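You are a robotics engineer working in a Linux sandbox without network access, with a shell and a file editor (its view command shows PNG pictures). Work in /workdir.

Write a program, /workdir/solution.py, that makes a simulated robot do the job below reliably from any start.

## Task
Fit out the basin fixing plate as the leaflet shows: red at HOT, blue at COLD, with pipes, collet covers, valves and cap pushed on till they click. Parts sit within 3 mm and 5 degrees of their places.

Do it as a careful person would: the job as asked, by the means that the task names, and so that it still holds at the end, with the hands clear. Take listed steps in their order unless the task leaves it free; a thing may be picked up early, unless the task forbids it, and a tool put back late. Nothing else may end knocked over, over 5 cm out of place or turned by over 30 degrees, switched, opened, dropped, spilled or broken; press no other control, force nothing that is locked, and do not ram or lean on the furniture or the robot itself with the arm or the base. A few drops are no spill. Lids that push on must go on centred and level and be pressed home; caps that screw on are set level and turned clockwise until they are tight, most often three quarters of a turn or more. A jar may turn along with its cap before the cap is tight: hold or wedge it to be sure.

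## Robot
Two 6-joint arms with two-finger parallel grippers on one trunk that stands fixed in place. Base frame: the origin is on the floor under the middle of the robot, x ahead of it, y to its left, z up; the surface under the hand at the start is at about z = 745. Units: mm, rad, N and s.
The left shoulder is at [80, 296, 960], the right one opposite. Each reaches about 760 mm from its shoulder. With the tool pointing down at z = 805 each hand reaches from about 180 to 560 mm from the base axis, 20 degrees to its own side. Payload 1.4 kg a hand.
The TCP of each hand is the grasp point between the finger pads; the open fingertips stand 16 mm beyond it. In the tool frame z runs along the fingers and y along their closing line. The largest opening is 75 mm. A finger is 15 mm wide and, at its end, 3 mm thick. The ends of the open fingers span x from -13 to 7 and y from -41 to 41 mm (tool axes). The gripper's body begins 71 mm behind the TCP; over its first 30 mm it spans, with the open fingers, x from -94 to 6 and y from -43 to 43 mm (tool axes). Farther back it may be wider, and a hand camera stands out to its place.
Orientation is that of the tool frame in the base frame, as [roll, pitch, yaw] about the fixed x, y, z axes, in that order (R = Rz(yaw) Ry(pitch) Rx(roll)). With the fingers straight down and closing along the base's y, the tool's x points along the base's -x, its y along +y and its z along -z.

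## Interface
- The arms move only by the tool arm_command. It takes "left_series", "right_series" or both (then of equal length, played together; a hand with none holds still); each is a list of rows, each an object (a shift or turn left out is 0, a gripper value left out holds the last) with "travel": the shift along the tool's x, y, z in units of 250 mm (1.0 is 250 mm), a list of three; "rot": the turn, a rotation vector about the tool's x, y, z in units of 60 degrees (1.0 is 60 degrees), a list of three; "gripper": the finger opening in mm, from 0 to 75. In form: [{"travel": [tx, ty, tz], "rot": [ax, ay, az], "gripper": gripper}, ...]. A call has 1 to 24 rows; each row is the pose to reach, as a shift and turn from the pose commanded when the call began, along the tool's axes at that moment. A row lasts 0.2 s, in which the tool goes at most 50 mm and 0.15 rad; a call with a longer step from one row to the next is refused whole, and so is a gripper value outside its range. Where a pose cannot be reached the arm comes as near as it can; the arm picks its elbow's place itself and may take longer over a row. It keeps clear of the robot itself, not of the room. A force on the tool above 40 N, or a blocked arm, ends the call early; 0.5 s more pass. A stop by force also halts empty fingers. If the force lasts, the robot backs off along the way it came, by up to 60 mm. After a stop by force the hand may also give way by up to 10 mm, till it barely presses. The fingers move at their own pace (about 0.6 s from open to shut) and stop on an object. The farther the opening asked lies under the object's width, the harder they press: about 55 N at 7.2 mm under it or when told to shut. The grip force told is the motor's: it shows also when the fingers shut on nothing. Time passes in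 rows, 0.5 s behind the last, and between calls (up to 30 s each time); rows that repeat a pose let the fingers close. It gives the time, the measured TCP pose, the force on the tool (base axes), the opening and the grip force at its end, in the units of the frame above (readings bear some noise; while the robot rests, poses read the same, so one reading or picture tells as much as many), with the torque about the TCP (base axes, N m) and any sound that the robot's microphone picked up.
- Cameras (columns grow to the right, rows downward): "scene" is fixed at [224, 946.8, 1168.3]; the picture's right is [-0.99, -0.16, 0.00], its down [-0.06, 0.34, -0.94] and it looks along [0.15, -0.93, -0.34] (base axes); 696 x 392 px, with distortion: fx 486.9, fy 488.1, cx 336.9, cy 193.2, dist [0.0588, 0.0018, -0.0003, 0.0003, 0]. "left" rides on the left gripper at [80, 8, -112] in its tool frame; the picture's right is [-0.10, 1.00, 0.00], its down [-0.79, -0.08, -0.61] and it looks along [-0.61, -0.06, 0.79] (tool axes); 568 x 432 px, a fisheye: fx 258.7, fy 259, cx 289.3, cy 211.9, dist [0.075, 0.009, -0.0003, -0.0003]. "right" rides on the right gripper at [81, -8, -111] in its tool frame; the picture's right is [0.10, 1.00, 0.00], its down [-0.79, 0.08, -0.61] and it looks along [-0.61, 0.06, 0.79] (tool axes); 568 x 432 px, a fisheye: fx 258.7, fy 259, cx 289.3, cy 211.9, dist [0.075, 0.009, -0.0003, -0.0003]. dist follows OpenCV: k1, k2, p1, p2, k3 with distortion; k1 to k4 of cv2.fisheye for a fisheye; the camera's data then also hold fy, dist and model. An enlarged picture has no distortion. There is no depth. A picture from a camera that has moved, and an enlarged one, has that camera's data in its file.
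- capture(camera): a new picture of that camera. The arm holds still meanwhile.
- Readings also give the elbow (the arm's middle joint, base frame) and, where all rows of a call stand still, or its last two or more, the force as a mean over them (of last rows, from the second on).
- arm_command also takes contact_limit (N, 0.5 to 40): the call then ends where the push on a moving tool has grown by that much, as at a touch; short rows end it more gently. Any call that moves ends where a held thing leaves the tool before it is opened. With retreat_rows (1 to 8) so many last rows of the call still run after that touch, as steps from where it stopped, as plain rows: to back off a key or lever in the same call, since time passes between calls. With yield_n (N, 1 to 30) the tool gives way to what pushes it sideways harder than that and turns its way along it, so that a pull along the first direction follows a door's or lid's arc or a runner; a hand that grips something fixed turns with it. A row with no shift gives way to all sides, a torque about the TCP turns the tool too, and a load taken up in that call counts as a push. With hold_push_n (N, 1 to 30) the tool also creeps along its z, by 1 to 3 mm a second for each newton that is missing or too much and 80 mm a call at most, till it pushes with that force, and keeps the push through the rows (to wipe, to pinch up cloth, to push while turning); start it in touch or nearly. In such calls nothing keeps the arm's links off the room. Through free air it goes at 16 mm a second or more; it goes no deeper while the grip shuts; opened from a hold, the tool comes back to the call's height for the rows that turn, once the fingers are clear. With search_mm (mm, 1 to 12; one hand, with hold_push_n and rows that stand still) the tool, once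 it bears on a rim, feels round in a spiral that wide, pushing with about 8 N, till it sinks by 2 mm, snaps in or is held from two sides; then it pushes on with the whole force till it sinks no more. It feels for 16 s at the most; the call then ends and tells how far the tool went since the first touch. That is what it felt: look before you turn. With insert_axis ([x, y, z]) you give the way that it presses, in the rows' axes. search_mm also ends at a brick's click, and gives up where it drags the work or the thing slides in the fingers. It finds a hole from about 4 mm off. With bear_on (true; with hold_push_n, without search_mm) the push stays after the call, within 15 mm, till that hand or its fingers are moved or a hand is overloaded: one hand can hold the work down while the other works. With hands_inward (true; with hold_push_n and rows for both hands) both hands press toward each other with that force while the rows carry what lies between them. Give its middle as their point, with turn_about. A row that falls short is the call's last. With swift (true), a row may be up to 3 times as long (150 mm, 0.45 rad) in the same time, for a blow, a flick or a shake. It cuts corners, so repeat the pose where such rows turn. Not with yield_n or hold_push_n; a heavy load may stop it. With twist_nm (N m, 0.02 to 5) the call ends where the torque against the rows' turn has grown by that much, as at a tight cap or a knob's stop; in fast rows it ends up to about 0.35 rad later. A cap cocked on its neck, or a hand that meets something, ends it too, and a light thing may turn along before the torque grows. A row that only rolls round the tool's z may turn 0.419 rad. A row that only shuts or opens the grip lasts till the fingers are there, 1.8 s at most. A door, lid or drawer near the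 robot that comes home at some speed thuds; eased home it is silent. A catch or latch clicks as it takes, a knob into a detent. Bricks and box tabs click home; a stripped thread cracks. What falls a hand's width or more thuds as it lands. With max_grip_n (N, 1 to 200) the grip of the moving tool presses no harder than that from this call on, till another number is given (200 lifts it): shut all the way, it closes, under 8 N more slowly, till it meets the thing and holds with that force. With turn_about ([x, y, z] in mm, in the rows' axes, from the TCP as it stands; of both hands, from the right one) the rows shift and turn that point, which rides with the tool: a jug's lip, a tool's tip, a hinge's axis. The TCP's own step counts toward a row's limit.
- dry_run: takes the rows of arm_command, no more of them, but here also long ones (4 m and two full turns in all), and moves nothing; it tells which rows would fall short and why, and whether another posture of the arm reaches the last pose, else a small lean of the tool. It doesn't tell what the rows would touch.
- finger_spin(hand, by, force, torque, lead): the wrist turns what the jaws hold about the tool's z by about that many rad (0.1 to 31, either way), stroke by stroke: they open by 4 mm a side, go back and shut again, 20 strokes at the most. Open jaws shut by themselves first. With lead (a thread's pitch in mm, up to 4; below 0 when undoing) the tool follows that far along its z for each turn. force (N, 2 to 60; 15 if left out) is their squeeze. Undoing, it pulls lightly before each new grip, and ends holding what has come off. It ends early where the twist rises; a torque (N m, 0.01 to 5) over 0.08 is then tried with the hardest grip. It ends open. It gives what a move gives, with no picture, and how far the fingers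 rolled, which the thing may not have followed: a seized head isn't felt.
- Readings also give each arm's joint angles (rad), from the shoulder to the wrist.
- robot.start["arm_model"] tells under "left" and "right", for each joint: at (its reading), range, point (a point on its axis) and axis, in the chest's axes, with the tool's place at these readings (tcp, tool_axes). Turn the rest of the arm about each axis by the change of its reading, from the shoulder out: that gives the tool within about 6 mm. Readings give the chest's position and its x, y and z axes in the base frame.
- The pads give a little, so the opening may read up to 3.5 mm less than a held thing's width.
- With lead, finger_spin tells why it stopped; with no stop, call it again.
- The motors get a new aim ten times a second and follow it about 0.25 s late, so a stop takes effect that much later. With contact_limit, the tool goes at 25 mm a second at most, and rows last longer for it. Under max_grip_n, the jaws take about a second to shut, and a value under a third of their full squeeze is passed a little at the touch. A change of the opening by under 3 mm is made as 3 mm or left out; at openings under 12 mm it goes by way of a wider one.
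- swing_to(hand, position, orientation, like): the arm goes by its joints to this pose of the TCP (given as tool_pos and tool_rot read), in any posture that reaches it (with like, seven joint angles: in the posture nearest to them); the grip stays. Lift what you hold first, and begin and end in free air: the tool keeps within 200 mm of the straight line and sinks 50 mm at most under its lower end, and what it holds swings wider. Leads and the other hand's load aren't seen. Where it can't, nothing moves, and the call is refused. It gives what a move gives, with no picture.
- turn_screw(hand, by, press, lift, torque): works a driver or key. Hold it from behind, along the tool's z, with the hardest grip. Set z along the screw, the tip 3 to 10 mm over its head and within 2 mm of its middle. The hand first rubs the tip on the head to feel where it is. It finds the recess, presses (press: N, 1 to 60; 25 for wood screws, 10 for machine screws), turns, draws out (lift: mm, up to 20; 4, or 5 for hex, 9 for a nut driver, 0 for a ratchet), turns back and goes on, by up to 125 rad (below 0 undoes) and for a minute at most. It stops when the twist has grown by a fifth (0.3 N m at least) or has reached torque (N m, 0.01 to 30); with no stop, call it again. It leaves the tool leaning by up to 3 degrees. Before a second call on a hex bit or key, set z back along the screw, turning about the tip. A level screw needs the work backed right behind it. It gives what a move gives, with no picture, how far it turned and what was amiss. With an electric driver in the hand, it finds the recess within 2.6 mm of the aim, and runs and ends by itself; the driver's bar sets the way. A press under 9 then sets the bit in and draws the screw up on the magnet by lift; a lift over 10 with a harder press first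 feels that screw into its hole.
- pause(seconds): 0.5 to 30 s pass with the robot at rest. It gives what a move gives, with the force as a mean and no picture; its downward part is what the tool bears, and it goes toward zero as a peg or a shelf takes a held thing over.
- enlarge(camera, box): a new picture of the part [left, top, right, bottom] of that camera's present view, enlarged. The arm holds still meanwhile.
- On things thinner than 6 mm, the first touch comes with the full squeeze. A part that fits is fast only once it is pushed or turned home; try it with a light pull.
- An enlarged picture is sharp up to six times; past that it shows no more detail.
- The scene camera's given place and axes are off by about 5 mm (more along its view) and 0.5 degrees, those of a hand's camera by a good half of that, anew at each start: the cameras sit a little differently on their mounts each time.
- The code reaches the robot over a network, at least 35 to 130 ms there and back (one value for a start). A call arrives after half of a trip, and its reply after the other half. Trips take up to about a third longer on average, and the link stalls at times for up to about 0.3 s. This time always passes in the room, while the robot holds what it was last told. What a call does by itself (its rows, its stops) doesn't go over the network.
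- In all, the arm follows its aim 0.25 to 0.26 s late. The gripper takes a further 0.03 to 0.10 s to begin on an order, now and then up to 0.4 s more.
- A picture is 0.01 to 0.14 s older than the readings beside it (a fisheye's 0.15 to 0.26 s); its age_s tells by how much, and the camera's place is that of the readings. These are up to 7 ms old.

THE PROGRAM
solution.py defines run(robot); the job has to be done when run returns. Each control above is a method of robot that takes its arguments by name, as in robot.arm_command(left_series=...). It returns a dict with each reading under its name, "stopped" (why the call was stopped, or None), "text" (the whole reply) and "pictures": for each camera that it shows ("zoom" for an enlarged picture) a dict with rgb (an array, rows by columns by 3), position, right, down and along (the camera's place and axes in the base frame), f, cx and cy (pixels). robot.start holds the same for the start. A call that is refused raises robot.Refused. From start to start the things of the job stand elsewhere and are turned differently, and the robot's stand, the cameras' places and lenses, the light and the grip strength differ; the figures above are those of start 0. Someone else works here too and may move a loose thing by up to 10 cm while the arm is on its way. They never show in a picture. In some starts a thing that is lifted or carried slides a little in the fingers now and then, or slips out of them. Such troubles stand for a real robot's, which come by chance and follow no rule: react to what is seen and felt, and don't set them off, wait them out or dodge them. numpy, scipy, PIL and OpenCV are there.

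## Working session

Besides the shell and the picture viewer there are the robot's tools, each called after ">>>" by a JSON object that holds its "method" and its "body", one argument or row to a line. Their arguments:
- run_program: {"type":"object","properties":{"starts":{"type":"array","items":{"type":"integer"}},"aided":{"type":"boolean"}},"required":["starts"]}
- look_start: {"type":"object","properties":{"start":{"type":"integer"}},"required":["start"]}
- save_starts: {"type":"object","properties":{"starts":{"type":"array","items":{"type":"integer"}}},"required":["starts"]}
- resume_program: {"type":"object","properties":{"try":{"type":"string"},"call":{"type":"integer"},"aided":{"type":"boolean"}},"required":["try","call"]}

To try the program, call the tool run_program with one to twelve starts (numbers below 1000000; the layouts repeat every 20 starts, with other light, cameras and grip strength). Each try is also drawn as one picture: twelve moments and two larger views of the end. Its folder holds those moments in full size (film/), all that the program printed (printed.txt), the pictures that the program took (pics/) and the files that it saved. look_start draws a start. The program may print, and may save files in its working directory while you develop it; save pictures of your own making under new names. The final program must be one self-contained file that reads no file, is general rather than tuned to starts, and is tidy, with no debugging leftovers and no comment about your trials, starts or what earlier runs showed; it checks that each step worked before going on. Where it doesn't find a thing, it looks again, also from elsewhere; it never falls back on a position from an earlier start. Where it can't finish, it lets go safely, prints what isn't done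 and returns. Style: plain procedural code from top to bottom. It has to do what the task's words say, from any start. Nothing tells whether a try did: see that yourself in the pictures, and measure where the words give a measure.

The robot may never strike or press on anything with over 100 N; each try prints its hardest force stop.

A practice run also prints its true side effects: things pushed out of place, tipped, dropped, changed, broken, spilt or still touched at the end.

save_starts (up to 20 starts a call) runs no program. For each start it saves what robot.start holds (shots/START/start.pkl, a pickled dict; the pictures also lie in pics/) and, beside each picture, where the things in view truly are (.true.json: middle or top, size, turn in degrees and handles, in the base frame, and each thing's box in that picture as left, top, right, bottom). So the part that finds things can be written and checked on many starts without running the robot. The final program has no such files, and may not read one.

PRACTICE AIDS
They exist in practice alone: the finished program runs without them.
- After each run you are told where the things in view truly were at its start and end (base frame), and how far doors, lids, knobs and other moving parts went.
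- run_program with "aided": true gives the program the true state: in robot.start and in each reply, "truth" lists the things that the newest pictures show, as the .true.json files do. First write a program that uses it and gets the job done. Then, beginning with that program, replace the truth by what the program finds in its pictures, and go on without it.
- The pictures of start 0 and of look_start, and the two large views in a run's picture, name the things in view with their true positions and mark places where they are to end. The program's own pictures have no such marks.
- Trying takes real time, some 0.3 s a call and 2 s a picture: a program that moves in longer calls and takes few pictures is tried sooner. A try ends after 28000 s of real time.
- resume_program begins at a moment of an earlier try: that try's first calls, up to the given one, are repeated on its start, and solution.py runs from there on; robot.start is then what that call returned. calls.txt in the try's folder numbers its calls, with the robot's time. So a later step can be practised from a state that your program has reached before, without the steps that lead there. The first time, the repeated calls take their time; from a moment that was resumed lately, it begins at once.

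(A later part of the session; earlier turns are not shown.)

```bash
cd /workdir && cat dev/src/90_job* dev/t_all.py dev/src/40_fit* dev/src/30_models*
```

```text
# ---------------------------------------------------------------- the job

def make_room(robot, part):
    """Moves aside a loose part that keeps the hand from this one."""
    loose = [other for other in PART.values() if other is not part and not other["fitted"] and other["pose"] is not None]
    leg = plan_leg(part, things(part, *loose))
    if leg is None:
        raise Trouble(f"no grip was found for the {part['name']}")
    hand, grasp = leg[:2]
    at = reach_pose(part, part["pose"], grasp)
    way = np.vstack([apply(at @ pose(-back * Z), PALM_SKIN[hand]) for back in (-70, 0, STAND_OFF)])
    for other in sorted(loose, key=lambda other: grip_room(hand, part, part["pose"], grasp, True, [(other["body"], other["pose"])])):
        leg = plan(other, things(other), avoid=way[way[:, 2] < 90])
        if leg is not None:
            if take(robot, leg[0], other, leg[1]):
                lift(robot, leg[0])
                carry_over(robot, leg[0], leg[2])
                look_in_hand(robot, leg[0])
                set_down(robot, leg[0], leg[2])
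            return
    raise Trouble(f"the {part['name']} cannot be got at")


def advance(robot, part):
    """Takes a part one leg of its way to its seat."""
    if part["pose"] is None:
        search(robot, part)
    leg = plan_leg(part, things(part))
    if leg is None:
        return make_room(robot, part)
    hand, grasp, goal, *onward = leg
    started = on_its_axis(part, part["pose"])
    if not take(robot, hand, part, grasp):
        return
    if started:
        now = held_pose(hand)
        seat = goal if part["kind"] in ("valve", "patch") else pose(goal[:3, 3], aligned(now[:3, 2], Z) @ now[:3, :3])
    else:
        lift(robot, hand)
        if onward:
            travel(robot, hand, goal @ inverse(ARM[hand]["held"]))
            hand_over(robot, hand, onward[0])
            hand, goal = OTHER[hand], onward[1]
        carry_over(robot, hand, goal)
        if not on_its_axis(part, goal):
            look_in_hand(robot, hand)
            return set_down(robot, hand, goal)
        #D save_state('over ' + part['name'])
        seat = thread(robot, hand, goal, part["entry"], HOVER)
        if part["kind"] == "patch":
            seat = thread(robot, hand, goal, PIN_TOP, 5)
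    push_home(robot, hand, seat)
    part["fitted"] = is_home(robot, hand, part) and (part["clicked"] or part["kind"] not in CLICKING)


def put_aside(robot, hand):
    """Sets the part in the hand down on a free spot, or else where it came from; on its seat's axis it just lets go."""
    part, grasp = ARM[hand]["part"], inverse(ARM[hand]["held"])
    if on_its_axis(part, held_pose(hand)) or part["broken"]:
        return let_go(robot, hand, opening_for(part, False))
    places = [T @ turn(Z, yaw) for T, round_, _ in stopovers(part, NOWHERE) for yaw in range(0, 360 if round_ else 1, 30)]
    places += [pose(spot_at) @ turn(Z, yaw) for spot_at in free_spots(part, NOWHERE) for yaw in range(0, 360, 30) if part["kind"] == "pipe"]
    goal = next((T for T in places if grip_room(hand, part, T, grasp, False, things()) > 1), part["last"])
    carry_over(robot, hand, goal)
    set_down(robot, hand, goal)


def recover(robot):
    """After a trouble, empties the hands and parks them."""
    for hand, arm in sorted(ARM.items(), key=lambda item: item[1]["part"] is not None):
        for _ in range(3):
            try:
                if arm["part"]:
                    put_aside(robot, hand)
                park(robot, hand)
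                break
            except Trouble as trouble:
                print(f"While clearing the {hand} hand: {trouble}.")
                send(robot, hand, [shifted(arm["aim"], 25 * Z)] * 3)


def fit(robot, part):
    for _ in range(12):
        if part["fitted"] or part["broken"]:
            break
        try:
            #D save_state(part['name'])
            advance(robot, part)
        except Trouble as trouble:
            print(f"Trying again: {trouble}.")
            recover(robot)
            lose_sight_of(part)
    if not part["fitted"]:
        raise Trouble(f"the {part['name']} could not be fitted")


def run(robot):
    wake(robot)
    list_parts()
    try:
        survey(robot)
        for part in PART.values():
            fit(robot, part)
            #D log('====', part['name'], part['fitted'])
    except Trouble as trouble:
        print(f"Stopped: {trouble}.")
    recover(robot)
    missing = [part["name"] for part in PART.values() if not part["fitted"]]
    print("Not fitted: " + ", ".join(missing) + "." if missing else "All parts are fitted.")
def dev_run(robot):
    if STATE: load_state()
    else: wake(robot); list_parts(); survey(robot)
    try:
        for part in list(PART.values())[:globals().get('UPTO', 99)]:
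            if part['name'] in globals().get('SKIP', ()): continue
            for _ in range(globals().get('LEGS', 7)):
                if part['fitted'] or part['broken']: break
                try: save_state(part['name']); advance(robot, part)
                except Trouble as trouble:
                    print(f"Trying again: {trouble}."); recover(robot); lose_sight_of(part)
            log('====', part['name'], part['fitted'])
            if not part['fitted']: print('gave up at', part['name']); break
        recover(robot)
    finally: save_state('end')


# ---------------------------------------------------------------- fitting shapes to pictures

def lens_of(picture):
    return dict(focal=np.array([picture["f"], picture.get("fy", picture["f"])]),
                centre=np.array([picture["cx"], picture["cy"]]), size=np.array(picture["rgb"].shape[1::-1]),
                fisheye=np.array(picture["dist"][:4]) if picture.get("model") == "fisheye" else None)


def make_view(picture, T):
    """A picture with its lens and the camera's pose (columns: right, down, along)."""
    lab = cv2.cvtColor(picture["rgb"].astype(np.float32) / 255, cv2.COLOR_RGB2Lab)
    gain = 50 / max(np.median(lab[..., 0]), 20) * np.float32([1, 1.5, 1.5])
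    return dict(lens_of(picture), T=T, rgb=picture["rgb"], lab=cv2.GaussianBlur(lab * gain, (0, 0), 0.8))


def camera_pose(picture):
    axes = np.stack([picture["right"], picture["down"], picture["along"]], 1)
    return pose(picture["position"], Rotation.from_matrix(axes).as_matrix())


def project(view, points):
    local = apply(inverse(view["T"]), np.atleast_2d(points))
    if view["fisheye"] is None:
        return view["centre"] + view["focal"] * local[:, :2] / np.maximum(local[:, 2:], 1.0)
    theta = np.arctan2(np.linalg.norm(local[:, :2], axis=1), local[:, 2])
    bent = theta * np.polyval([*view["fisheye"][::-1], 1], theta ** 2)
    return view["centre"] + view["focal"] * unit(local[:, :2]) * bent[:, None]


def sight(view, pixels):
    """Directions of pixels in the camera's own axes."""
    flat = (np.atleast_2d(pixels) - view["centre"]) / view["focal"]
    if view["fisheye"] is None:
        return unit(np.c_[flat, np.ones(len(flat))])
    theta = bent = np.linalg.norm(flat, axis=1)
    for _ in range(10):
        theta = bent / np.polyval([*view["fisheye"][::-1], 1], theta ** 2)
    return np.c_[unit(flat) * np.sin(theta)[:, None], np.cos(theta)]


def in_picture(view, pixels, border=3):
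    return (pixels > border).all(1) & (pixels < view["size"] - 1 - border).all(1)


def sample(image, pixels):
    flat = pixels.reshape(len(pixels), -1, 2).astype(np.float32)
    values = cv2.remap(image, flat, None, cv2.INTER_LINEAR, borderMode=cv2.BORDER_REPLICATE)
    return values.reshape(pixels.shape[:-1] + image.shape[2:])


def visible_edges(view, body, T, others=(), most=600):
    """Indices of the shape's edge samples that the view shows."""
    ray = apply(inverse(T), view["T"][:3, 3]) - body["points"]
    left, right = (body["left"] * ray).sum(1) > 0, (body["right"] * ray).sum(1) > 0
    index = np.flatnonzero((left != right) | body["sharp"] & left)
    index = index[in_picture(view, project(view, apply(T, body["points"][index])))] if len(index) else index
    index = index[::1 + len(index) // (2 * most)]
    return index[~hidden(apply(T, body["points"][index]), view["T"][:3, 3], [(body, T), *others, *view.get("hand", ())])]


def edge_lines(view, points, along):
    """Pixels of edge samples, the edges' normals there and how far (px a mm) a shift moves them across."""
    pixels = project(view, points)
    slope = np.stack([project(view, points + 0.1 * axis) - pixels for axis in (X, Y, Z)], 2) / 0.1
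    normal = unit(np.einsum("nij,nj->ni", slope, along))[:, ::-1] * (1, -1)
    return pixels, normal, np.einsum("ni,nij->nj", normal, slope)


def edge_profiles(view, pixels, normal, reach):
    """Offsets (px) across each edge, and how much like that edge the picture is there (0 to 1)."""
    offsets = np.arange(-reach - 1, reach + 2)
    line = pixels[:, None] + offsets[:, None] * normal[:, None]
    side = 1.5 * normal[:, None, ::-1] * (1, -1)
    before, middle, after = (sample(view["lab"], line + k * side) for k in (-1, 0, 1))
    mean = (before + middle + after) / 3
    across = np.linalg.norm(mean[:, 2:] - mean[:, :-2], axis=2) / 2
    lengthwise = np.linalg.norm(after - before, axis=2)[:, 1:-1] / 3
    return offsets[1:-1], np.maximum(across - 0.7 * lengthwise, 0)


def edge_offsets(view, pixels, normal, blur):
    """For each sample the offset (px) to the picture's edges within about blur px, and its weight."""
    offsets, strength = edge_profiles(view, pixels, normal, int(2.5 * blur.max()) + 2)
    before, here, after = strength[:, :-2], strength[:, 1:-1], strength[:, 2:]
    peak = (here > before) & (here >= after)
    place = offsets[1:-1] + peak * 0.5 * (before - after) / np.minimum(before - 2 * here + after, -1e-6)
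    vote = peak * here ** 2 / (here ** 2 + 4) * np.sqrt(here.clip(0, 9)) * np.exp(-0.5 * (place / blur[:, None]) ** 2)
    total = vote.sum(1) + 1e-9
    return (vote * place).sum(1) / total, total / (total + 0.5)


def fit_pose(body, T, views, others=(), blurs=(2, 1.4, 1, 0.7, 0.5, 0.35, 0.3), hold=None, most=600):
    """Moves a shape till its edges lie on the pictures' edges, seeking within each blur (mm) in turn.

    hold(T) gives further equations (rows, wanted values) for the step. Returns the pose and the share of edges found.
    """
    found = 0.0
    for blur in blurs:
        middle = apply(T, body["middle"])
        rows, wanted = [np.diag([body["radius"]] * 3 + [1] * 3) * 0.3 / blur], [np.zeros(6)]
        weights = [np.zeros(most // 15 + 25)]
        for view in views:
            index = visible_edges(view, body, T, others, most)
            if len(index) < 8:
                continue
            points = apply(T, body["points"][index])
            pixels, normal, slope = edge_lines(view, points, body["along"][index] @ T[:3, :3].T)
            scale = np.linalg.norm(slope, axis=1)
            offset, weight = edge_offsets(view, pixels, normal, np.maximum(blur * scale, 0.8))
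            trust = np.sqrt(weight / (1 + (0.4 * scale) ** 2))
            rows.append(trust[:, None] * np.c_[np.cross(points - middle, slope), slope])
            wanted.append(trust * offset)
            weights.append(weight)
        if hold:
            more = hold(T)
            rows, wanted = rows + [more[0]], wanted + [more[1]]
        step = np.linalg.lstsq(np.concatenate(rows), np.concatenate(wanted), rcond=None)[0]
        T, found = nudged(T, step, middle), np.concatenate(weights).mean()
    return T, found


def edge_evidence(views, body, T, others, blur=0.5):
    """How many edge samples a view bears out, beyond those that chance would."""
    total = 0.0
    for view in views:
        index = visible_edges(view, body, T, others, 3000)
        if len(index):
            pixels, normal, slope = edge_lines(view, apply(T, body["points"][index]), body["along"][index] @ T[:3, :3].T)
            total += (edge_offsets(view, pixels, normal, np.maximum(blur * np.linalg.norm(slope, axis=1), 0.8))[1] - 0.25).sum()
    return total / max(len(views), 1)


def near_pose(body, aim, turns, shifts, axes=np.eye(3)):
    """Equations that keep a fit near a pose: within turns (degrees) about and shifts (mm) along the given axes."""
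    rows = block_diag(axes.T, axes.T) * 3 / np.r_[np.radians(turns), shifts][:, None]
    return lambda T: (rows, rows @ np.r_[spin_of(aim[:3, :3] @ T[:3, :3].T), apply(aim - T, body["middle"])])


# ---------------------------------------------------------------- the kit and the hand
# The work frame has its origin on the board's top under the middle of the plate,
# x away from the labels, y toward HOT and z up. A part's z is its axis, from its foot.

BENCH = -12.0
PITCH = 70.0
FLOOR = 28.0
BRASS_TOP = 50.0
WASTE_TOP = 56.0
BLOCK_TOP = 64.0
PIN_TOP = 83.0
PATCH_TOP = BLOCK_TOP + 12
PIPE_TOP = FLOOR + 95
WASTE_PIPE_TOP = FLOOR + 85


def plate_shape():
    pieces = [box((-70, 70), (-130, 130), (0, 12), "wood"), box((-40, 45), (-102.5, 102.5), (12, 14), "grey"),
              tube(17.8, 21, 14, WASTE_TOP, "grey"), band(21, [27.5]),
              rod(15, 18, 70, "grey", pose((0, 0, 30)) @ turn(Y, 90))]
    for side, colour in ((1, "red"), (-1, "blue")):
        socket = pose((0, side * PITCH, 0))
        inlet = socket @ pose((0, 0, 24)) @ turn(Y, 90)
        pieces += [box((-47.8, 47.8), (side * 106.3, side * 129.7), (12, BLOCK_TOP), "wood"),
                   tube(0.5, 3.5, BLOCK_TOP, PIN_TOP, "grey", pose((0, side * 118, 0)), shoulder=2.3),
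                   tube(9.4, 14, 14, BRASS_TOP, "brass", socket), band(14, [27.5], socket),
                   rod(10, 12, 36, "brass", inlet), rod(7.5, 36, 70, colour, inlet),
                   box((-65, -47), (side * 48, side * 92), (11, 12.1), colour)]
    return shape(pieces)


def board_shape():
    pieces = [box((-160, 120), (-440, 440), (BENCH, 0), "wood"), tube(16.8, 22, 0, 15.5, "wood", pose((50, -265, 0)))]
    pieces += [tube(8.5, 13.3, 0, 22, "wood", pose((x, y, 0))) for x, y in ((-50, 190), (65, -190))]
    pieces += [tube(0.5, 6.8, 0, 15.5, "wood", pose((x, y, 0)), shoulder=1.5) for x, y in ((-115, 270), (-40, -335))]
    pieces += [box((25, 95), (y - 6, y + 6), (0, 16), "wood") for y in (210, 370)]
    for sx in (1, -1):
        for sy in (1, -1):
            pieces += [box((sx * 71, sx * 79.5), (sy * 107, sy * 131), (0, 9), "wood"),
                       box((sx * 46, sx * 79.5), (sy * 131, sy * 139.5), (0, 9), "wood")]
    return shape(pieces)


def valve_shape(colour):
    outlet = pose((0, 0, 29.5)) @ turn(Y, -90)
    return shape([tube(8, 13, 0, 42, "chrome", shoulder=3), band(13, [20.3]), rod(4, 42, 47, "chrome"),
                  lathe([(0, 47), (15.5, 47), (16.7, 48.2), (16.7, 60), (13.7, 63), (0, 63)], colour),
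                  rod(6.5, 11, 29, "chrome", outlet), rod(8.5, 20, 25.3, "chrome", outlet)])


def patch_shape():
    holes = [hole(r, 0, 12, pose((0, y, 0))) for r, y in ((18.5, 0), (10, PITCH), (10, -PITCH), (4.3, 118), (4.3, -118))]
    return shape([box((-45, 45), (-130, 130), (0, 12), "green")] + holes)


def part_shape(kind, colour):
    if kind == "valve":
        return valve_shape(colour)
    if kind == "patch":
        return patch_shape()
    return shape({"pipe": [tube(5.4, 7.5, 0, 95, colour, foot=0.9, shoulder=0.9), band(7.5, [22, 24.5])],
                  "waste": [tube(13.6, 16, 0, 85, colour, foot=0.9, shoulder=0.9), band(16, [28, 30.6])],
                  "cover": [tube(8.2, 15, 0, 10, colour, shoulder=1.5)],
                  "rose": [tube(8.5, 25, 0, 12, colour, shoulder=3.5)],
                  "collar": [tube(16.8, 28, 0, 11, colour, shoulder=2.5)],
                  "cap": [lathe([(16.5, 1), (16.5, 0), (20.5, 0), (20.5, 18.2), (19, 20), (0, 20)], colour)]}[kind])


FINGER_SECTIONS = [(-71, -94, 7, 0, 22.5), (-58, -94, 7, 0, 22.5), (-50, -68, 7, 0, 22.5), (-35, -47, 7, 0, 17),
                   (-10, -28, 7, 0, 6.8), (10, -12, 7, 0, 3.8), (16, -7, 5.5, 0, 2.8)]


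def finger_shape(side):
    """A finger in the tool's axes, with its gripping face at y = 0."""
    levels = [(z, x0, x1, *sorted((side * y0, side * y1))) for z, x0, x1, y0, y1 in FINGER_SECTIONS]
    return shape([slabs(levels[a:b], "black") for a, b in ((0, 3), (2, 4), (3, 5), (4, 7))])


def palm_shape(side):
    """The gripper's body, wrist and camera in the tool's axes."""
    wrist = pose((-44, 0, 0))
    return shape([box((-84, 7), (-43, 43), (-91, -71), "black"), rod(30, -200, -91, "black", wrist, 12),
                  box((-88, -60), (-16, 16), (-115, -91), "black"), box((-125, -60), (-32, 32), (-200, -125), "black"),
                  box((-20, 75), (side * 8 - 8, side * 8 + 8), (-134, -116), "black"),
                  rod(17, -30, 2, "black", pose((80, side * 8, -112)) @ turn(Y, -37.6), 8)])


def skin(body, spacing):
    """Points spread over the faces of a shape's hulls."""
    points = []
    for hull in body["hulls"]:
        for a, b, c in hull["corners"][ConvexHull(hull["corners"]).simplices]:
            n = int(max(np.linalg.norm(b - a), np.linalg.norm(c - a), np.linalg.norm(c - b)) / spacing * 2) + 1
            u, v = np.triu_indices(n + 1)
            points.append(a + np.outer(u / n, b - a) + np.outer(1 - v / n, c - a))
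    points = np.concatenate([body["corners"]] + points)
    return points[np.unique((points / spacing).round(), axis=0, return_index=True)[1]]


PLATE = plate_shape()
BOARD = board_shape()
BENCH_TOP = shape([box((-600, 600), (-900, 900), (BENCH - 60, BENCH), "wood")])
GROUND = [(solid(BOARD["hulls"][:1]), np.eye(4)), (BENCH_TOP, np.eye(4))]
PLINTH = shape([box((-200, 168), (-500, 500), (700, 895), "black")])
FINGERS = {side: finger_shape(side) for side in (1, -1)}
LINKS = [shape([rod(radius, -30, length + 30, "black", sides=8)]) for radius, length in ((48, 264), (42, 252), (35, 74))]
SIDE = {"left": 1, "right": -1}
OTHER = {"left": "right", "right": "left"}
PALM = {hand: palm_shape(side) for hand, side in SIDE.items()}
```

```bash
cd /workdir && cat dev/harness.py dev/build.py dev/ed.py dev/p3.py dev/p6.py dev/mock.py; cat dev/src/20_mesh.py
```

```text
# ================= DEV HARNESS (not in the final program) =================
import pickle as _pk, time as _tm, builtins as _bi, traceback as _tb
np.set_printoptions(precision=1, suppress=True, linewidth=220)
_LOG = open('log.txt', 'w')
_ST = dict(n=0, t=0.0, t0=_tm.time(), wait=0.0, robot=None)
def log(*a):
    _bi.print('[%d %.0fs]' % (_ST['n'], _ST['t']), *[round(float(x), 2) if isinstance(x, (float, np.floating)) else x for x in a], file=_LOG); _LOG.flush()
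def print(*a):
    log('PRINT', *a)
    if not str(a[0]).startswith(('Trying', 'While')): _bi.print(*a)
def _slim(o):
    if isinstance(o, dict):
        if 'lab' in o: return {k: (v if k != 'rgb' else cv2.imencode('.jpg', v, [1, 97])[1]) for k, v in o.items() if k not in ('lab', 'hand', 'tints')}
        return {k: _slim(v) for k, v in o.items()}
    if isinstance(o, (list, tuple)): return type(o)(_slim(v) for v in o)
    return o
def dump(name, o):
    _pk.dump(_slim(o), open(name + '.pkl', 'wb'))
class _Robot:
    def __init__(s, r): s._r = r; s.start = r.start; s.Refused = r.Refused
    def __getattr__(s, n):
        f = getattr(s._r, n)
        def g(**kw):
            t = _tm.time(); r = f(**kw); _ST['wait'] += _tm.time() - t; _ST['n'] += 1; _ST['t'] = r.get('time_s', _ST['t'])
            if 'truth' in r: _ST['truth'] = r['truth']
            ex = [l for l in r['text'].split('\n') if not l.startswith(('left_', 'right_', 'chest', 'time_s', 'left joints allow', 'right joints allow', 'taken')) and 'an f, cx' not in l and 'stops so far' not in l]
            if ex or r.get('stopped'): log('   >>', n, {k: v for k, v in kw.items() if 'series' not in k}, [l[:150] for l in ex])
            return r
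        return g
def save_state(name):
    dump('state_%s_%d' % (name.replace(' ', '_'), _ST['n']), dict(ARM={h: dict(a, part=a['part'] and a['part']['name']) for h, a in ARM.items()}, WORLD=WORLD, PART={k: {x: y for x, y in p.items() if x not in ('body', 'seat', 'entry', 'skin')} for k, p in PART.items()}, n=_ST['n'])); dump('trace', TRACE)
def load_state(S=None):
    import base64, zlib
    S = S or _pk.loads(zlib.decompress(base64.b64decode(STATE)))
    ARM.update(S['ARM']); WORLD.update(S['WORLD']); list_parts(); _ST['n'] = S['n']
    for k, p in S['PART'].items(): PART[k].update(p)
    for p in PART.values():
        if p['pose'] is not None and not p['fitted']: p['pose'] = laid_flat(p, p['pose'])
    for a in ARM.values(): a['part'] = a['part'] and PART[a['part']]; a.setdefault('parked', PARKINGS[0]); WORLD.setdefault('heard', [])
def true_place(name):
    return [t for t in _ST.get('truth', []) if name in t['name']]
def run(robot):
    _ST['robot'] = _Robot(robot)
    try: dev_run(_ST['robot'])
    except Exception: print(_tb.format_exc()[-700:])
    dump('trace', TRACE)
    log('real %.0f s, waiting %.0f s' % (_tm.time() - _ST['t0'], _ST['wait']))
def jpg(name, view, things):
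    im = np.ascontiguousarray(view['rgb'][..., ::-1])
    for k, (b, T) in enumerate(things):
        i = visible_edges(view, b, T, [t for j, t in enumerate(things) if j != k], most=3000)
        if len(i):
            for u, v in project(view, apply(T, b['points'][i])): im[int(round(v)), int(round(u))] = (0, 255, 0)
    cv2.imwrite('v%04d_%s.jpg' % (_ST['n'], name.replace(' ', '_')), im)
def show(T): return np.r_[T[:3, 3], np.degrees(T[:2, 2])]
def status(tag, hand):
    a = ARM[hand]; log('  ', tag, show(tool(hand) @ a['held']), 'F', a['force'], 'lag', (joints_for(hand, a['aim']) - a['q']) * 1000, 'w', a['opening'])
def jpgs(name, views, things_):
    for v in views: jpg(name + '_' + v['camera'], v, things_)
import sys,glob,re
src=''.join(open(f).read() for f in sorted(glob.glob('/workdir/dev/src/*.py')))
if len(sys.argv)>1 and sys.argv[1]!='final':
    src=src.replace('def run(robot)','def main_run(robot)').replace('#D ','')+open('/workdir/dev/harness.py').read()+open(sys.argv[1]).read()
    src+='\nSTATE=None\n'
    for a in sys.argv[2:]:
        if a.endswith('.pkl'):
            import base64,zlib;a='STATE=%r'%base64.b64encode(zlib.compress(open(a,'rb').read()))
        src+='\n'+a+'\n'
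else:
    src=''.join(l for l in src.splitlines(True) if not l.lstrip().startswith('#D '))
compile(src,'solution.py','exec');open('/workdir/solution.py','w').write(src);print(len(src.splitlines()),'lines')
def sub(f,a,b,n=1):
    import glob
    f=glob.glob('/workdir/dev/src/%s*.py'%f)[0] if not f.endswith('.py') else f
    s=open(f).read(); assert s.count(a)>=1,(f,a); open(f,'w').write(s.replace(a,b) if n==0 else s.replace(a,b,n))
def cut(f,a,b,new):
    "replaces from the start of a up to (not including) b"
    import glob
    f=glob.glob('/workdir/dev/src/%s*.py'%f)[0]; s=open(f).read(); i=s.index(a); j=s.index(b,i+1) if b else len(s); open(f,'w').write(s[:i]+new+s[j:])
# planner diagnostics: python3 dev/p3.py state.pkl|N "part name"
import sys,pickle,os
exec(open('/workdir/dev/data.py').read()); os.chdir('/tmp'); exec(open('/workdir/dev/harness.py').read())
def get(a,upto=None):
    if a.endswith('.pkl'): load_state(pickle.load(open('/workdir/'+a,'rb')))
    else:
        D=pickle.load(open('/tmp/parts_%s.pkl'%a,'rb')); S=pickle.load(open('/workdir/runs/014_start0/state_red_pipe_49.pkl','rb'))
        WORLD.update(S['WORLD']); WORLD.update(D['WORLD']); list_parts()
        for h in SIDE: ARM[h]={**S['ARM'][h],**D['ARM'][h],'trail':TRAIL.copy(),'held':None}
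        for k,p in D['PART'].items(): PART[k]['pose']=p['pose']
        for k,p in PART.items():
            if k==upto: break
            p.update(pose=seat_of(p),fitted=True)
def why(hand,part,T,grasp,taking,obstacles):
    at,opening=reach_pose(part,T,grasp),opening_for(part,taking); rise,sideways=rise_for(part,T),part['kind']=='patch'
    checks = [('at',at, opening, 0.7), ('at+3',shifted(at, 3 * Z), opening, 3.5 - 2 * sideways)]+[('back%d'%b,at @ pose(-b * Z), opening, 3.5 - 2 * sideways) for b in (15, 30, STAND_OFF)]+[('up%d'%u,shifted(tipped(T,grasp,1)@grasp if is_low_patch(part,T) else at, u * Z), WIDTH[part["kind"]], 3.5) for u in np.linspace(rise / 3, rise, 3)]
    names=['plate','board','bench','plinth']+['leaflet']*len(WORLD['leaflet'])+[k for k,p in PART.items() if p is not part and p['pose'] is not None]+['itself']
    for tag,place,width,wanted in checks:
        q=motor_angles(hand,place)
        if not ease(q)>.04: return tag,'ease',q.round(2)
        for nm,o in zip(names,obstacles+([(part['body'],T)] if width==opening and not sideways else [])):
            g=room(hand,q,width,[o])-wanted
            if g<0: return tag,nm,round(float(g),1)
    return 'ok',
if __name__=='__main__' and len(sys.argv)>2:
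    import collections
    get(sys.argv[1],sys.argv[2]); part=PART[sys.argv[2]]; opts=grasps(part['kind']); print(part['pose'].round(2)[:3], 'robot frame',apply(inverse(WORLD['base']),apply(part['pose'],part['body']['middle'])))
    lean=np.degrees(np.arccos(-opts[:,2,2].clip(-1,1)))
    for tag,T,taking in [('start',part['pose'],True),('seat',seat_of(part),False)]+[('seat180',seat_of(part)@turn(Z,180),False)]*(part['kind']=='patch'):
        c=grip_costs(part,T,opts); print(tag,np.isfinite(c).sum(1))
        for h,hand in enumerate(SIDE):
            C=collections.defaultdict(list)
            for g in np.flatnonzero(np.isfinite(c[h])):
                w=why(hand,part,T,opts[g],taking,things(part)); C[w[:2]].append((int(round(lean[g])) if part['kind']!='patch' else int(g),*([w[2]] if len(w)>2 and w[1]!='ease' else [])))
            for k,v in C.items(): print('  ',hand,k,len(v),sorted(set(v),key=lambda x:-x[-1])[:10])
# python3 dev/p6.py state.pkl "part" : plan once
import sys; a=sys.argv[1:]; sys.argv=sys.argv[:1]
exec(open('/workdir/dev/p3.py').read())
import time
log=lambda *a:_bi.print(*a)
get(a[0],a[1]); t=time.time(); r=plan_leg(PART[a[1]],things(PART[a[1]])); print(r and r[1][:3,3].round(),time.time()-t)
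# offline kinematic stand-in for the robot: python3 dev/mock.py N [events]   (needs /tmp/parts_N.pkl)
import os,time
os.makedirs('/tmp/mock',exist_ok=True); os.chdir('/tmp/mock')
exec(open('/workdir/dev/data.py').read()); exec(open('/workdir/dev/harness.py').read().replace("'log.txt'","'log_%s.txt'%sys.argv[1]"))
dump=lambda *a:0
if '-j' not in sys.argv: jpg=lambda *a:0
COL=dict(red=(200,55,48),blue=(50,85,170),orange=(235,125,65),green=(140,170,150),wood=(175,140,105),brass=(170,140,50),black=(70,70,70),white=(230,230,230))
class Mock:
    class Refused(Exception): pass
    def __init__(s,events):
        s.start={}; s.t=0; s.cmd={h:a['aim'].copy() for h,a in ARM.items()}; s.q={h:a['q'].copy() for h,a in ARM.items()}; s.w={h:75. for h in ARM}
        s.P={k:p['pose'].copy() for k,p in PART.items()}; s.held={}; s.clicked=set(); s.events=events; s.carried=0
    def tool(s,h): return true_tool(h,s.q[h],ARM[h]['lean'],ARM[h]['error'])
    def reply(s,text='',stopped=None):
        r=dict(text=text,stopped=stopped,time_s=s.t)
        for h in ARM:
            T=chain(h,s.q[h])[1]; r.update({h+'_tool_pos':T[:3,3],h+'_tool_rot':Rotation.from_matrix(T[:3,:3]).as_euler('xyz'),h+'_gripper_width':s.w[h],h+'_contact_force':[0,0,0],h+'_ft_torque':[0,0,0]})
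        return r
    def swing_to(s,hand,position,orientation,like=None):
        s.cmd[hand]=pose(position,Rotation.from_euler('xyz',orientation).as_matrix()); s.q[hand]=joints_for(hand,s.cmd[hand]); return s.reply()
    def arm_command(s,**kw):
        kw.pop('max_grip_n',0); (k,rows),=kw.items(); h=k[:-7]; A=s.cmd[h]; text=''; assert len(rows)<=24; s.t+=.2*len(rows)+.6
        for r in rows:
            s.cmd[h]=A@pose(np.array(r['travel'])*250,spin(np.array(r['rot'])*np.pi/3)); q=joints_for(h,s.cmd[h])
            if ease(q)<-0.02: s.cmd[h]=chain(h,s.q[h])[1]; return s.reply('out of reach')
            old=s.q[h]
            if h in s.held: n,H=s.held[h]; q=q-give(h,old,WEIGHT[PART[n]['kind']]*Z,apply(H,PART[n]['body']['middle']))
            s.q[h]=old.clip(q-TRAIL[1],q-TRAIL[0])
            if h in s.held:
                p=PART[n]; T=s.tool(h)@H; S=seat_of(p)
                if on_its_axis(p,s.P[n]) and T[2,3]<S[2,3]:
                    if T[2,3]<S[2,3]-8 and n not in s.clicked and p['kind'] in CLICKING: s.clicked.add(n); text='heard: snap'
                    if s.P[n][2,3]<S[2,3]+1.5: s.q[h]=old
                s.P[n]=s.tool(h)@H if len(s.held)<2 else s.P[n]
                if s.P[n][2,3]>100 and len(rows)>8 and ('drop',n) in s.events:
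                    s.events.remove(('drop',n)); T=pose((-210,s.P[n][1,3]*.5,0))@(np.eye(4) if p['kind'] in RINGS+('patch',) else turn(Z,70)@turn(Y,90)@turn(Z,90)); s.P[n]=shifted(T,(BENCH-lowest(p['body'],T))*Z); del s.held[h]; s.w[h]=0; s.cmd[h]=chain(h,s.q[h])[1]; return s.reply('','the held thing left')
            else:
                for e in list(s.events):
                    if e[0]=='move' and np.linalg.norm(s.tool(h)[:3,3]-s.P[e[1]][:3,3])<110: s.events.remove(e); s.P[e[1]]=shifted(s.P[e[1]],(0,70,0))
                if s.w[h]>20 and room(h,s.q[h],s.w[h],[(PART[n]['body'],T) for n,T in s.P.items() if n!='patch']+furniture())<-2.5: log('MOCK: hand collides',s.tool(h)[:3,3])
            if 'gripper' in r:
                g=r['gripper']; assert 0<=g<=75; s.w[h]=g
                if h in s.held and g>WIDTH[PART[n]['kind']]:
                    del s.held[h]; p=PART[n]
                    if on_its_axis(p,s.P[n]): s.P[n]=pose(seat_of(p)[:3,3],aligned(s.P[n][:3,2],Z)@s.P[n][:3,:3])
                elif h not in s.held and g==0:
                    for n,T in s.P.items():
                        if n=='patch' and T[2,3]<50: T=tipped(T,inverse(T)@s.tool(h),1)
                        if clearance(apply(s.tool(h),[(0,0,12),(0,0,8),(0,0,-2)]),[(PART[n]['body'],T)]).min()<1 and (ARM[h]['opening']>WIDTH[PART[n]['kind']]-1) and n==CURRENT[0]:
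                            s.held[h]=n,as_gripped(PART[n],inverse(s.tool(h))@T)
                    if h in s.held: n=s.held[h][0]
                if h in s.held: s.w[h]=WIDTH[PART[s.held[h][0]]['kind']]-1
        return s.reply(text)
    def shoot(s,camera,box=None):
        s.t+=.3
        if camera=='scene': lens=dict(WORLD['scene']); given=np.eye(4)
        else: lens=dict(ARM[camera]['lens'],T=s.tool(camera)@true_mount(camera,ARM[camera]['error'])); given=chain(camera,s.q[camera])[1]@ARM[camera]['mount']
        if box:
            assert box[2]>box[0] and box[3]>box[1]
            d=sight(lens,[(u,v) for u in np.linspace(box[0],box[2],3) for v in np.linspace(box[1],box[3],3)]); d=d[:,:2]/d[:,2:].clip(.2); f=500/np.ptp(d,axis=0).max()
            lens.update(fisheye=None,focal=np.array([f,f]),centre=-d.min(0)*f,size=(np.ptp(d,axis=0)*f).astype(int))
        im=np.zeros((*lens['size'][::-1],3),np.uint8); im[:]=COL['wood']; eye=lens['T'][:3,3]
        all_=[(PLATE,WORLD['plate'])]+[(PART[n]['body'],T) for n,T in s.P.items()]+[t for h in ARM for t in fingers(s.tool(h),s.w[h])]
        hs=[(h,T) for b,T in all_ for h in b['hulls']]
        for h,T in sorted(hs,key=lambda x:-np.linalg.norm(apply(x[1],x[0]['middle'])-eye)-200*(x[0]['radius']>90)):
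            if apply(inverse(lens['T'])@T,h['corners'])[:,2].min()>5: cv2.fillConvexPoly(im,cv2.convexHull((16*project(lens,apply(T,h['corners'])).clip(-3000,3000)).astype(np.int32)),COL.get(h['colour'],(150,150,150)),cv2.LINE_AA,4)
        for k,(b,T) in enumerate(all_[:13]):
            i=visible_edges(lens,b,T,all_[:k]+all_[k+1:],3000)
            if len(i):
                for a,c in zip(*[(16*project(lens,apply(T,b['points'][i]+e*b['along'][i]))).astype(int) for e in (-.8,.8)]): cv2.line(im,tuple(map(int,a)),tuple(map(int,c)),(110,110,110),1,cv2.LINE_AA,4)
        pic=dict(rgb=im,f=lens['focal'][0],fy=lens['focal'][1],cx=lens['centre'][0],cy=lens['centre'][1],position=given[:3,3],right=given[:3,0],down=given[:3,1],along=given[:3,2])
        if lens['fisheye'] is not None: pic.update(model='fisheye',dist=list(lens['fisheye']))
        return dict(text='',pictures={'zoom' if box else camera:pic})
    capture=enlarge=shoot
CURRENT=[None]; _take=take
def take(robot,hand,part,grasp): CURRENT[0]=part['name']; return _take(robot,hand,part,grasp)
n=int(sys.argv[1]); D=pickle.load(open('/tmp/parts_%d.pkl'%n,'rb')); S=pickle.load(open('/workdir/runs/014_start0/state_red_pipe_49.pkl','rb'))
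WORLD.update(S['WORLD']); WORLD.update(D['WORLD']); list_parts()
for h in SIDE: ARM[h]={**S['ARM'][h],**D['ARM'][h],'cast':np.zeros(2,np.float32),'trail':TRAIL.copy(),'held':None,'parked':PARKINGS[0]}; WORLD['heard']=[]
for k,p in D['PART'].items(): PART[k]['pose']=laid_flat(PART[k],p['pose'])
R=_Robot(Mock([tuple(a.split(':')) for a in sys.argv[2:] if ':' in a])); t=time.time()
try:
    for p in PART.values(): fit(R,p); log('====',p['name'])
    recover(R)
except Exception: print(_tb.format_exc()[-900:])
print(n,'done',[k for k,p in PART.items() if not p['fitted']],'calls',_ST['n'],'%.0fs'%(time.time()-t))


# ---------------------------------------------------------------- shapes made of convex pieces

def mesh(grid, colour, lines=False):
    """A piece from rings of corners (ring, side, xyz), listed from the bottom up and anticlockwise.

    It keeps its edges, each with the normals of its two faces, and its convex hull.
    The first and the last ring only close the outline. With lines, every ring is a drawn line.
    Without a colour it is edges alone.
    """
    after = np.roll(grid, -1, 1)
    normal = unit(np.cross(after[1:] - grid[:-1], grid[1:] - after[:-1]))
    rings = [grid[1:-1], after[1:-1], normal[:-1], normal[1:]]
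    ribs = [grid[:-1], grid[1:], np.roll(normal, 1, 1), normal]
    start, end, left, right = (np.concatenate([a.reshape(-1, 3), b.reshape(-1, 3)]) for a, b in zip(rings, ribs))
    sharp = (left * right).sum(1) < 0.92
    sharp[:rings[0].size // 3] |= lines
    keep = sharp | ((left * right).sum(1) < 0.99999) & (not lines)
    piece = dict(start=start[keep], end=end[keep], left=left[keep], right=right[keep], sharp=sharp[keep], hull=None)
    if colour:
        stride = 3 if grid.shape[1] == 48 else 1
        corners = grid[:, ::stride].reshape(-1, 3)
        hull = ConvexHull(corners)
        planes = hull.equations[np.unique(hull.equations.round(3) + 0.0, axis=0, return_index=True)[1]]
        corners = corners[hull.vertices]
        middle = (corners.min(0) + corners.max(0)) / 2
        piece["hull"] = dict(planes=planes, corners=corners, middle=middle, colour=colour,
                             radius=np.linalg.norm(corners - middle, axis=1).max())
    return piece


def lathe(profile, colour, place=np.eye(4), sides=48, **kind):
    """A turned piece; the profile lists (radius, height) from the bottom's inside round to the top's."""
    r, z = np.array(profile, float).T[:, :, None]
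    a = np.arange(sides) * 2 * np.pi / sides
    return mesh(apply(place, np.stack([r * np.cos(a), r * np.sin(a), z + 0 * a], 2)), colour, **kind)


def rod(radius, low, high, colour, place=np.eye(4), sides=48):
    return lathe([(0, low), (radius, low), (radius, high), (0, high)], colour, place, sides)


def tube(bore, radius, low, high, colour, place=np.eye(4), foot=0.0, shoulder=0.0):
    """A tube with a chamfer of the given size at its foot and at its shoulder."""
    lower = [(radius - foot, low), (radius, low + foot)] if foot else [(radius, low)]
    upper = [(radius, high - shoulder), (radius - shoulder, high)] if shoulder else [(radius, high)]
    return lathe([(bore, low + 1), (bore, low)] + lower + upper + [(bore, high), (bore, high - 1)], colour, place)


def band(radius, heights, place=np.eye(4)):
    """Lines drawn round a cylinder."""
    return lathe([(radius, z) for z in [heights[0] - 1, *heights, heights[-1] + 1]], None, place, lines=True)


def hole(radius, low, high, place):
    return lathe([(radius + 1, high), (radius, high), (radius, low), (radius + 1, low)], None, place)


def slabs(levels, colour):
    """A piece with rectangular sections (z, x from, x to, y from, y to), listed from the bottom up."""
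    rings = np.array([[(x0, y0, z), (x1, y0, z), (x1, y1, z), (x0, y1, z)] for z, x0, x1, y0, y1 in levels], float)
    ends = rings[[0, -1]].mean(1, keepdims=True).repeat(4, 1)
    return mesh(np.concatenate([ends[:1], rings, ends[1:]]), colour)


def box(xs, ys, zs, colour):
    return slabs([(z, *sorted(xs), *sorted(ys)) for z in zs], colour)


def solid(hulls):
    corners = np.concatenate([hull["corners"] for hull in hulls])
    middle = (corners.min(0) + corners.max(0)) / 2
    return dict(hulls=hulls, middles=np.array([hull["middle"] for hull in hulls]), radii=np.array([hull["radius"] for hull in hulls]),
                corners=corners, middle=middle, radius=np.linalg.norm(corners - middle, axis=1).max())


def shape(pieces, spacing=1.5):
    """Joins pieces and spreads sample points along their edges."""
    start, end, left, right, sharp = (np.concatenate([p[key] for p in pieces])
                                      for key in ("start", "end", "left", "right", "sharp"))
    length = np.linalg.norm(end - start, axis=1)
    count = np.ceil(length / np.maximum(spacing, length / 60) - 1e-6).astype(int)
    edge = np.repeat(np.arange(len(count)), count)
    share = (np.arange(len(edge)) - (np.cumsum(count) - count)[edge] + 0.5) / count[edge]
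    return dict(solid([p["hull"] for p in pieces if p["hull"]]), points=start[edge] + share[:, None] * (end - start)[edge],
                along=unit(end - start)[edge], left=left[edge], right=right[edge], sharp=sharp[edge])


def hidden(points, eye, things):
    """Which points a thing (shape, pose) hides from the eye."""
    result = np.zeros(len(points), bool)
    if not len(points):
        return result
    middle = points.mean(0)
    spread, line = np.linalg.norm(points - middle, axis=1).max(), eye - middle
    for body, T in things:
        offset = apply(T, body["middles"]) - middle
        share = np.clip(offset @ line / (line @ line), 0, 1)
        for k in np.flatnonzero(((offset - share[:, None] * line) ** 2).sum(1) < (body["radii"] + spread) ** 2):
            planes = body["hulls"][k]["planes"]
            normals = T[:3, :3] @ planes[:, :3].T
            meet = ((T[:3, 3] - points) @ normals - planes[:, 3] - 0.15) / (rate := (eye - points) @ normals + 1e-9)
            result |= np.where(rate < 0, meet, 0).max(1).clip(0) < np.where(rate > 0, meet, 1).min(1).clip(None, 1)
    return result


def clearance(points, things, enough=30.0):
    """For each point, about how far it is from the nearest thing (negative inside one)."""
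    result = np.full(len(points), float(enough))
    low, high = points.min(0) - enough, points.max(0) + enough
    for body, T in things:
        middles = apply(T, body["middles"])
        for k in np.flatnonzero(((middles - middles.clip(low, high)) ** 2).sum(1) < body["radii"] ** 2):
            near = np.flatnonzero(((points - middles[k]) ** 2).sum(1) < (body["radii"][k] + enough) ** 2)
            if len(near):
                planes = body["hulls"][k]["planes"]
                gap = ((points[near] - T[:3, 3]) @ (T[:3, :3] @ planes[:, :3].T) + planes[:, 3]).max(1)
                result[near] = np.minimum(result[near], gap)
    return result
```

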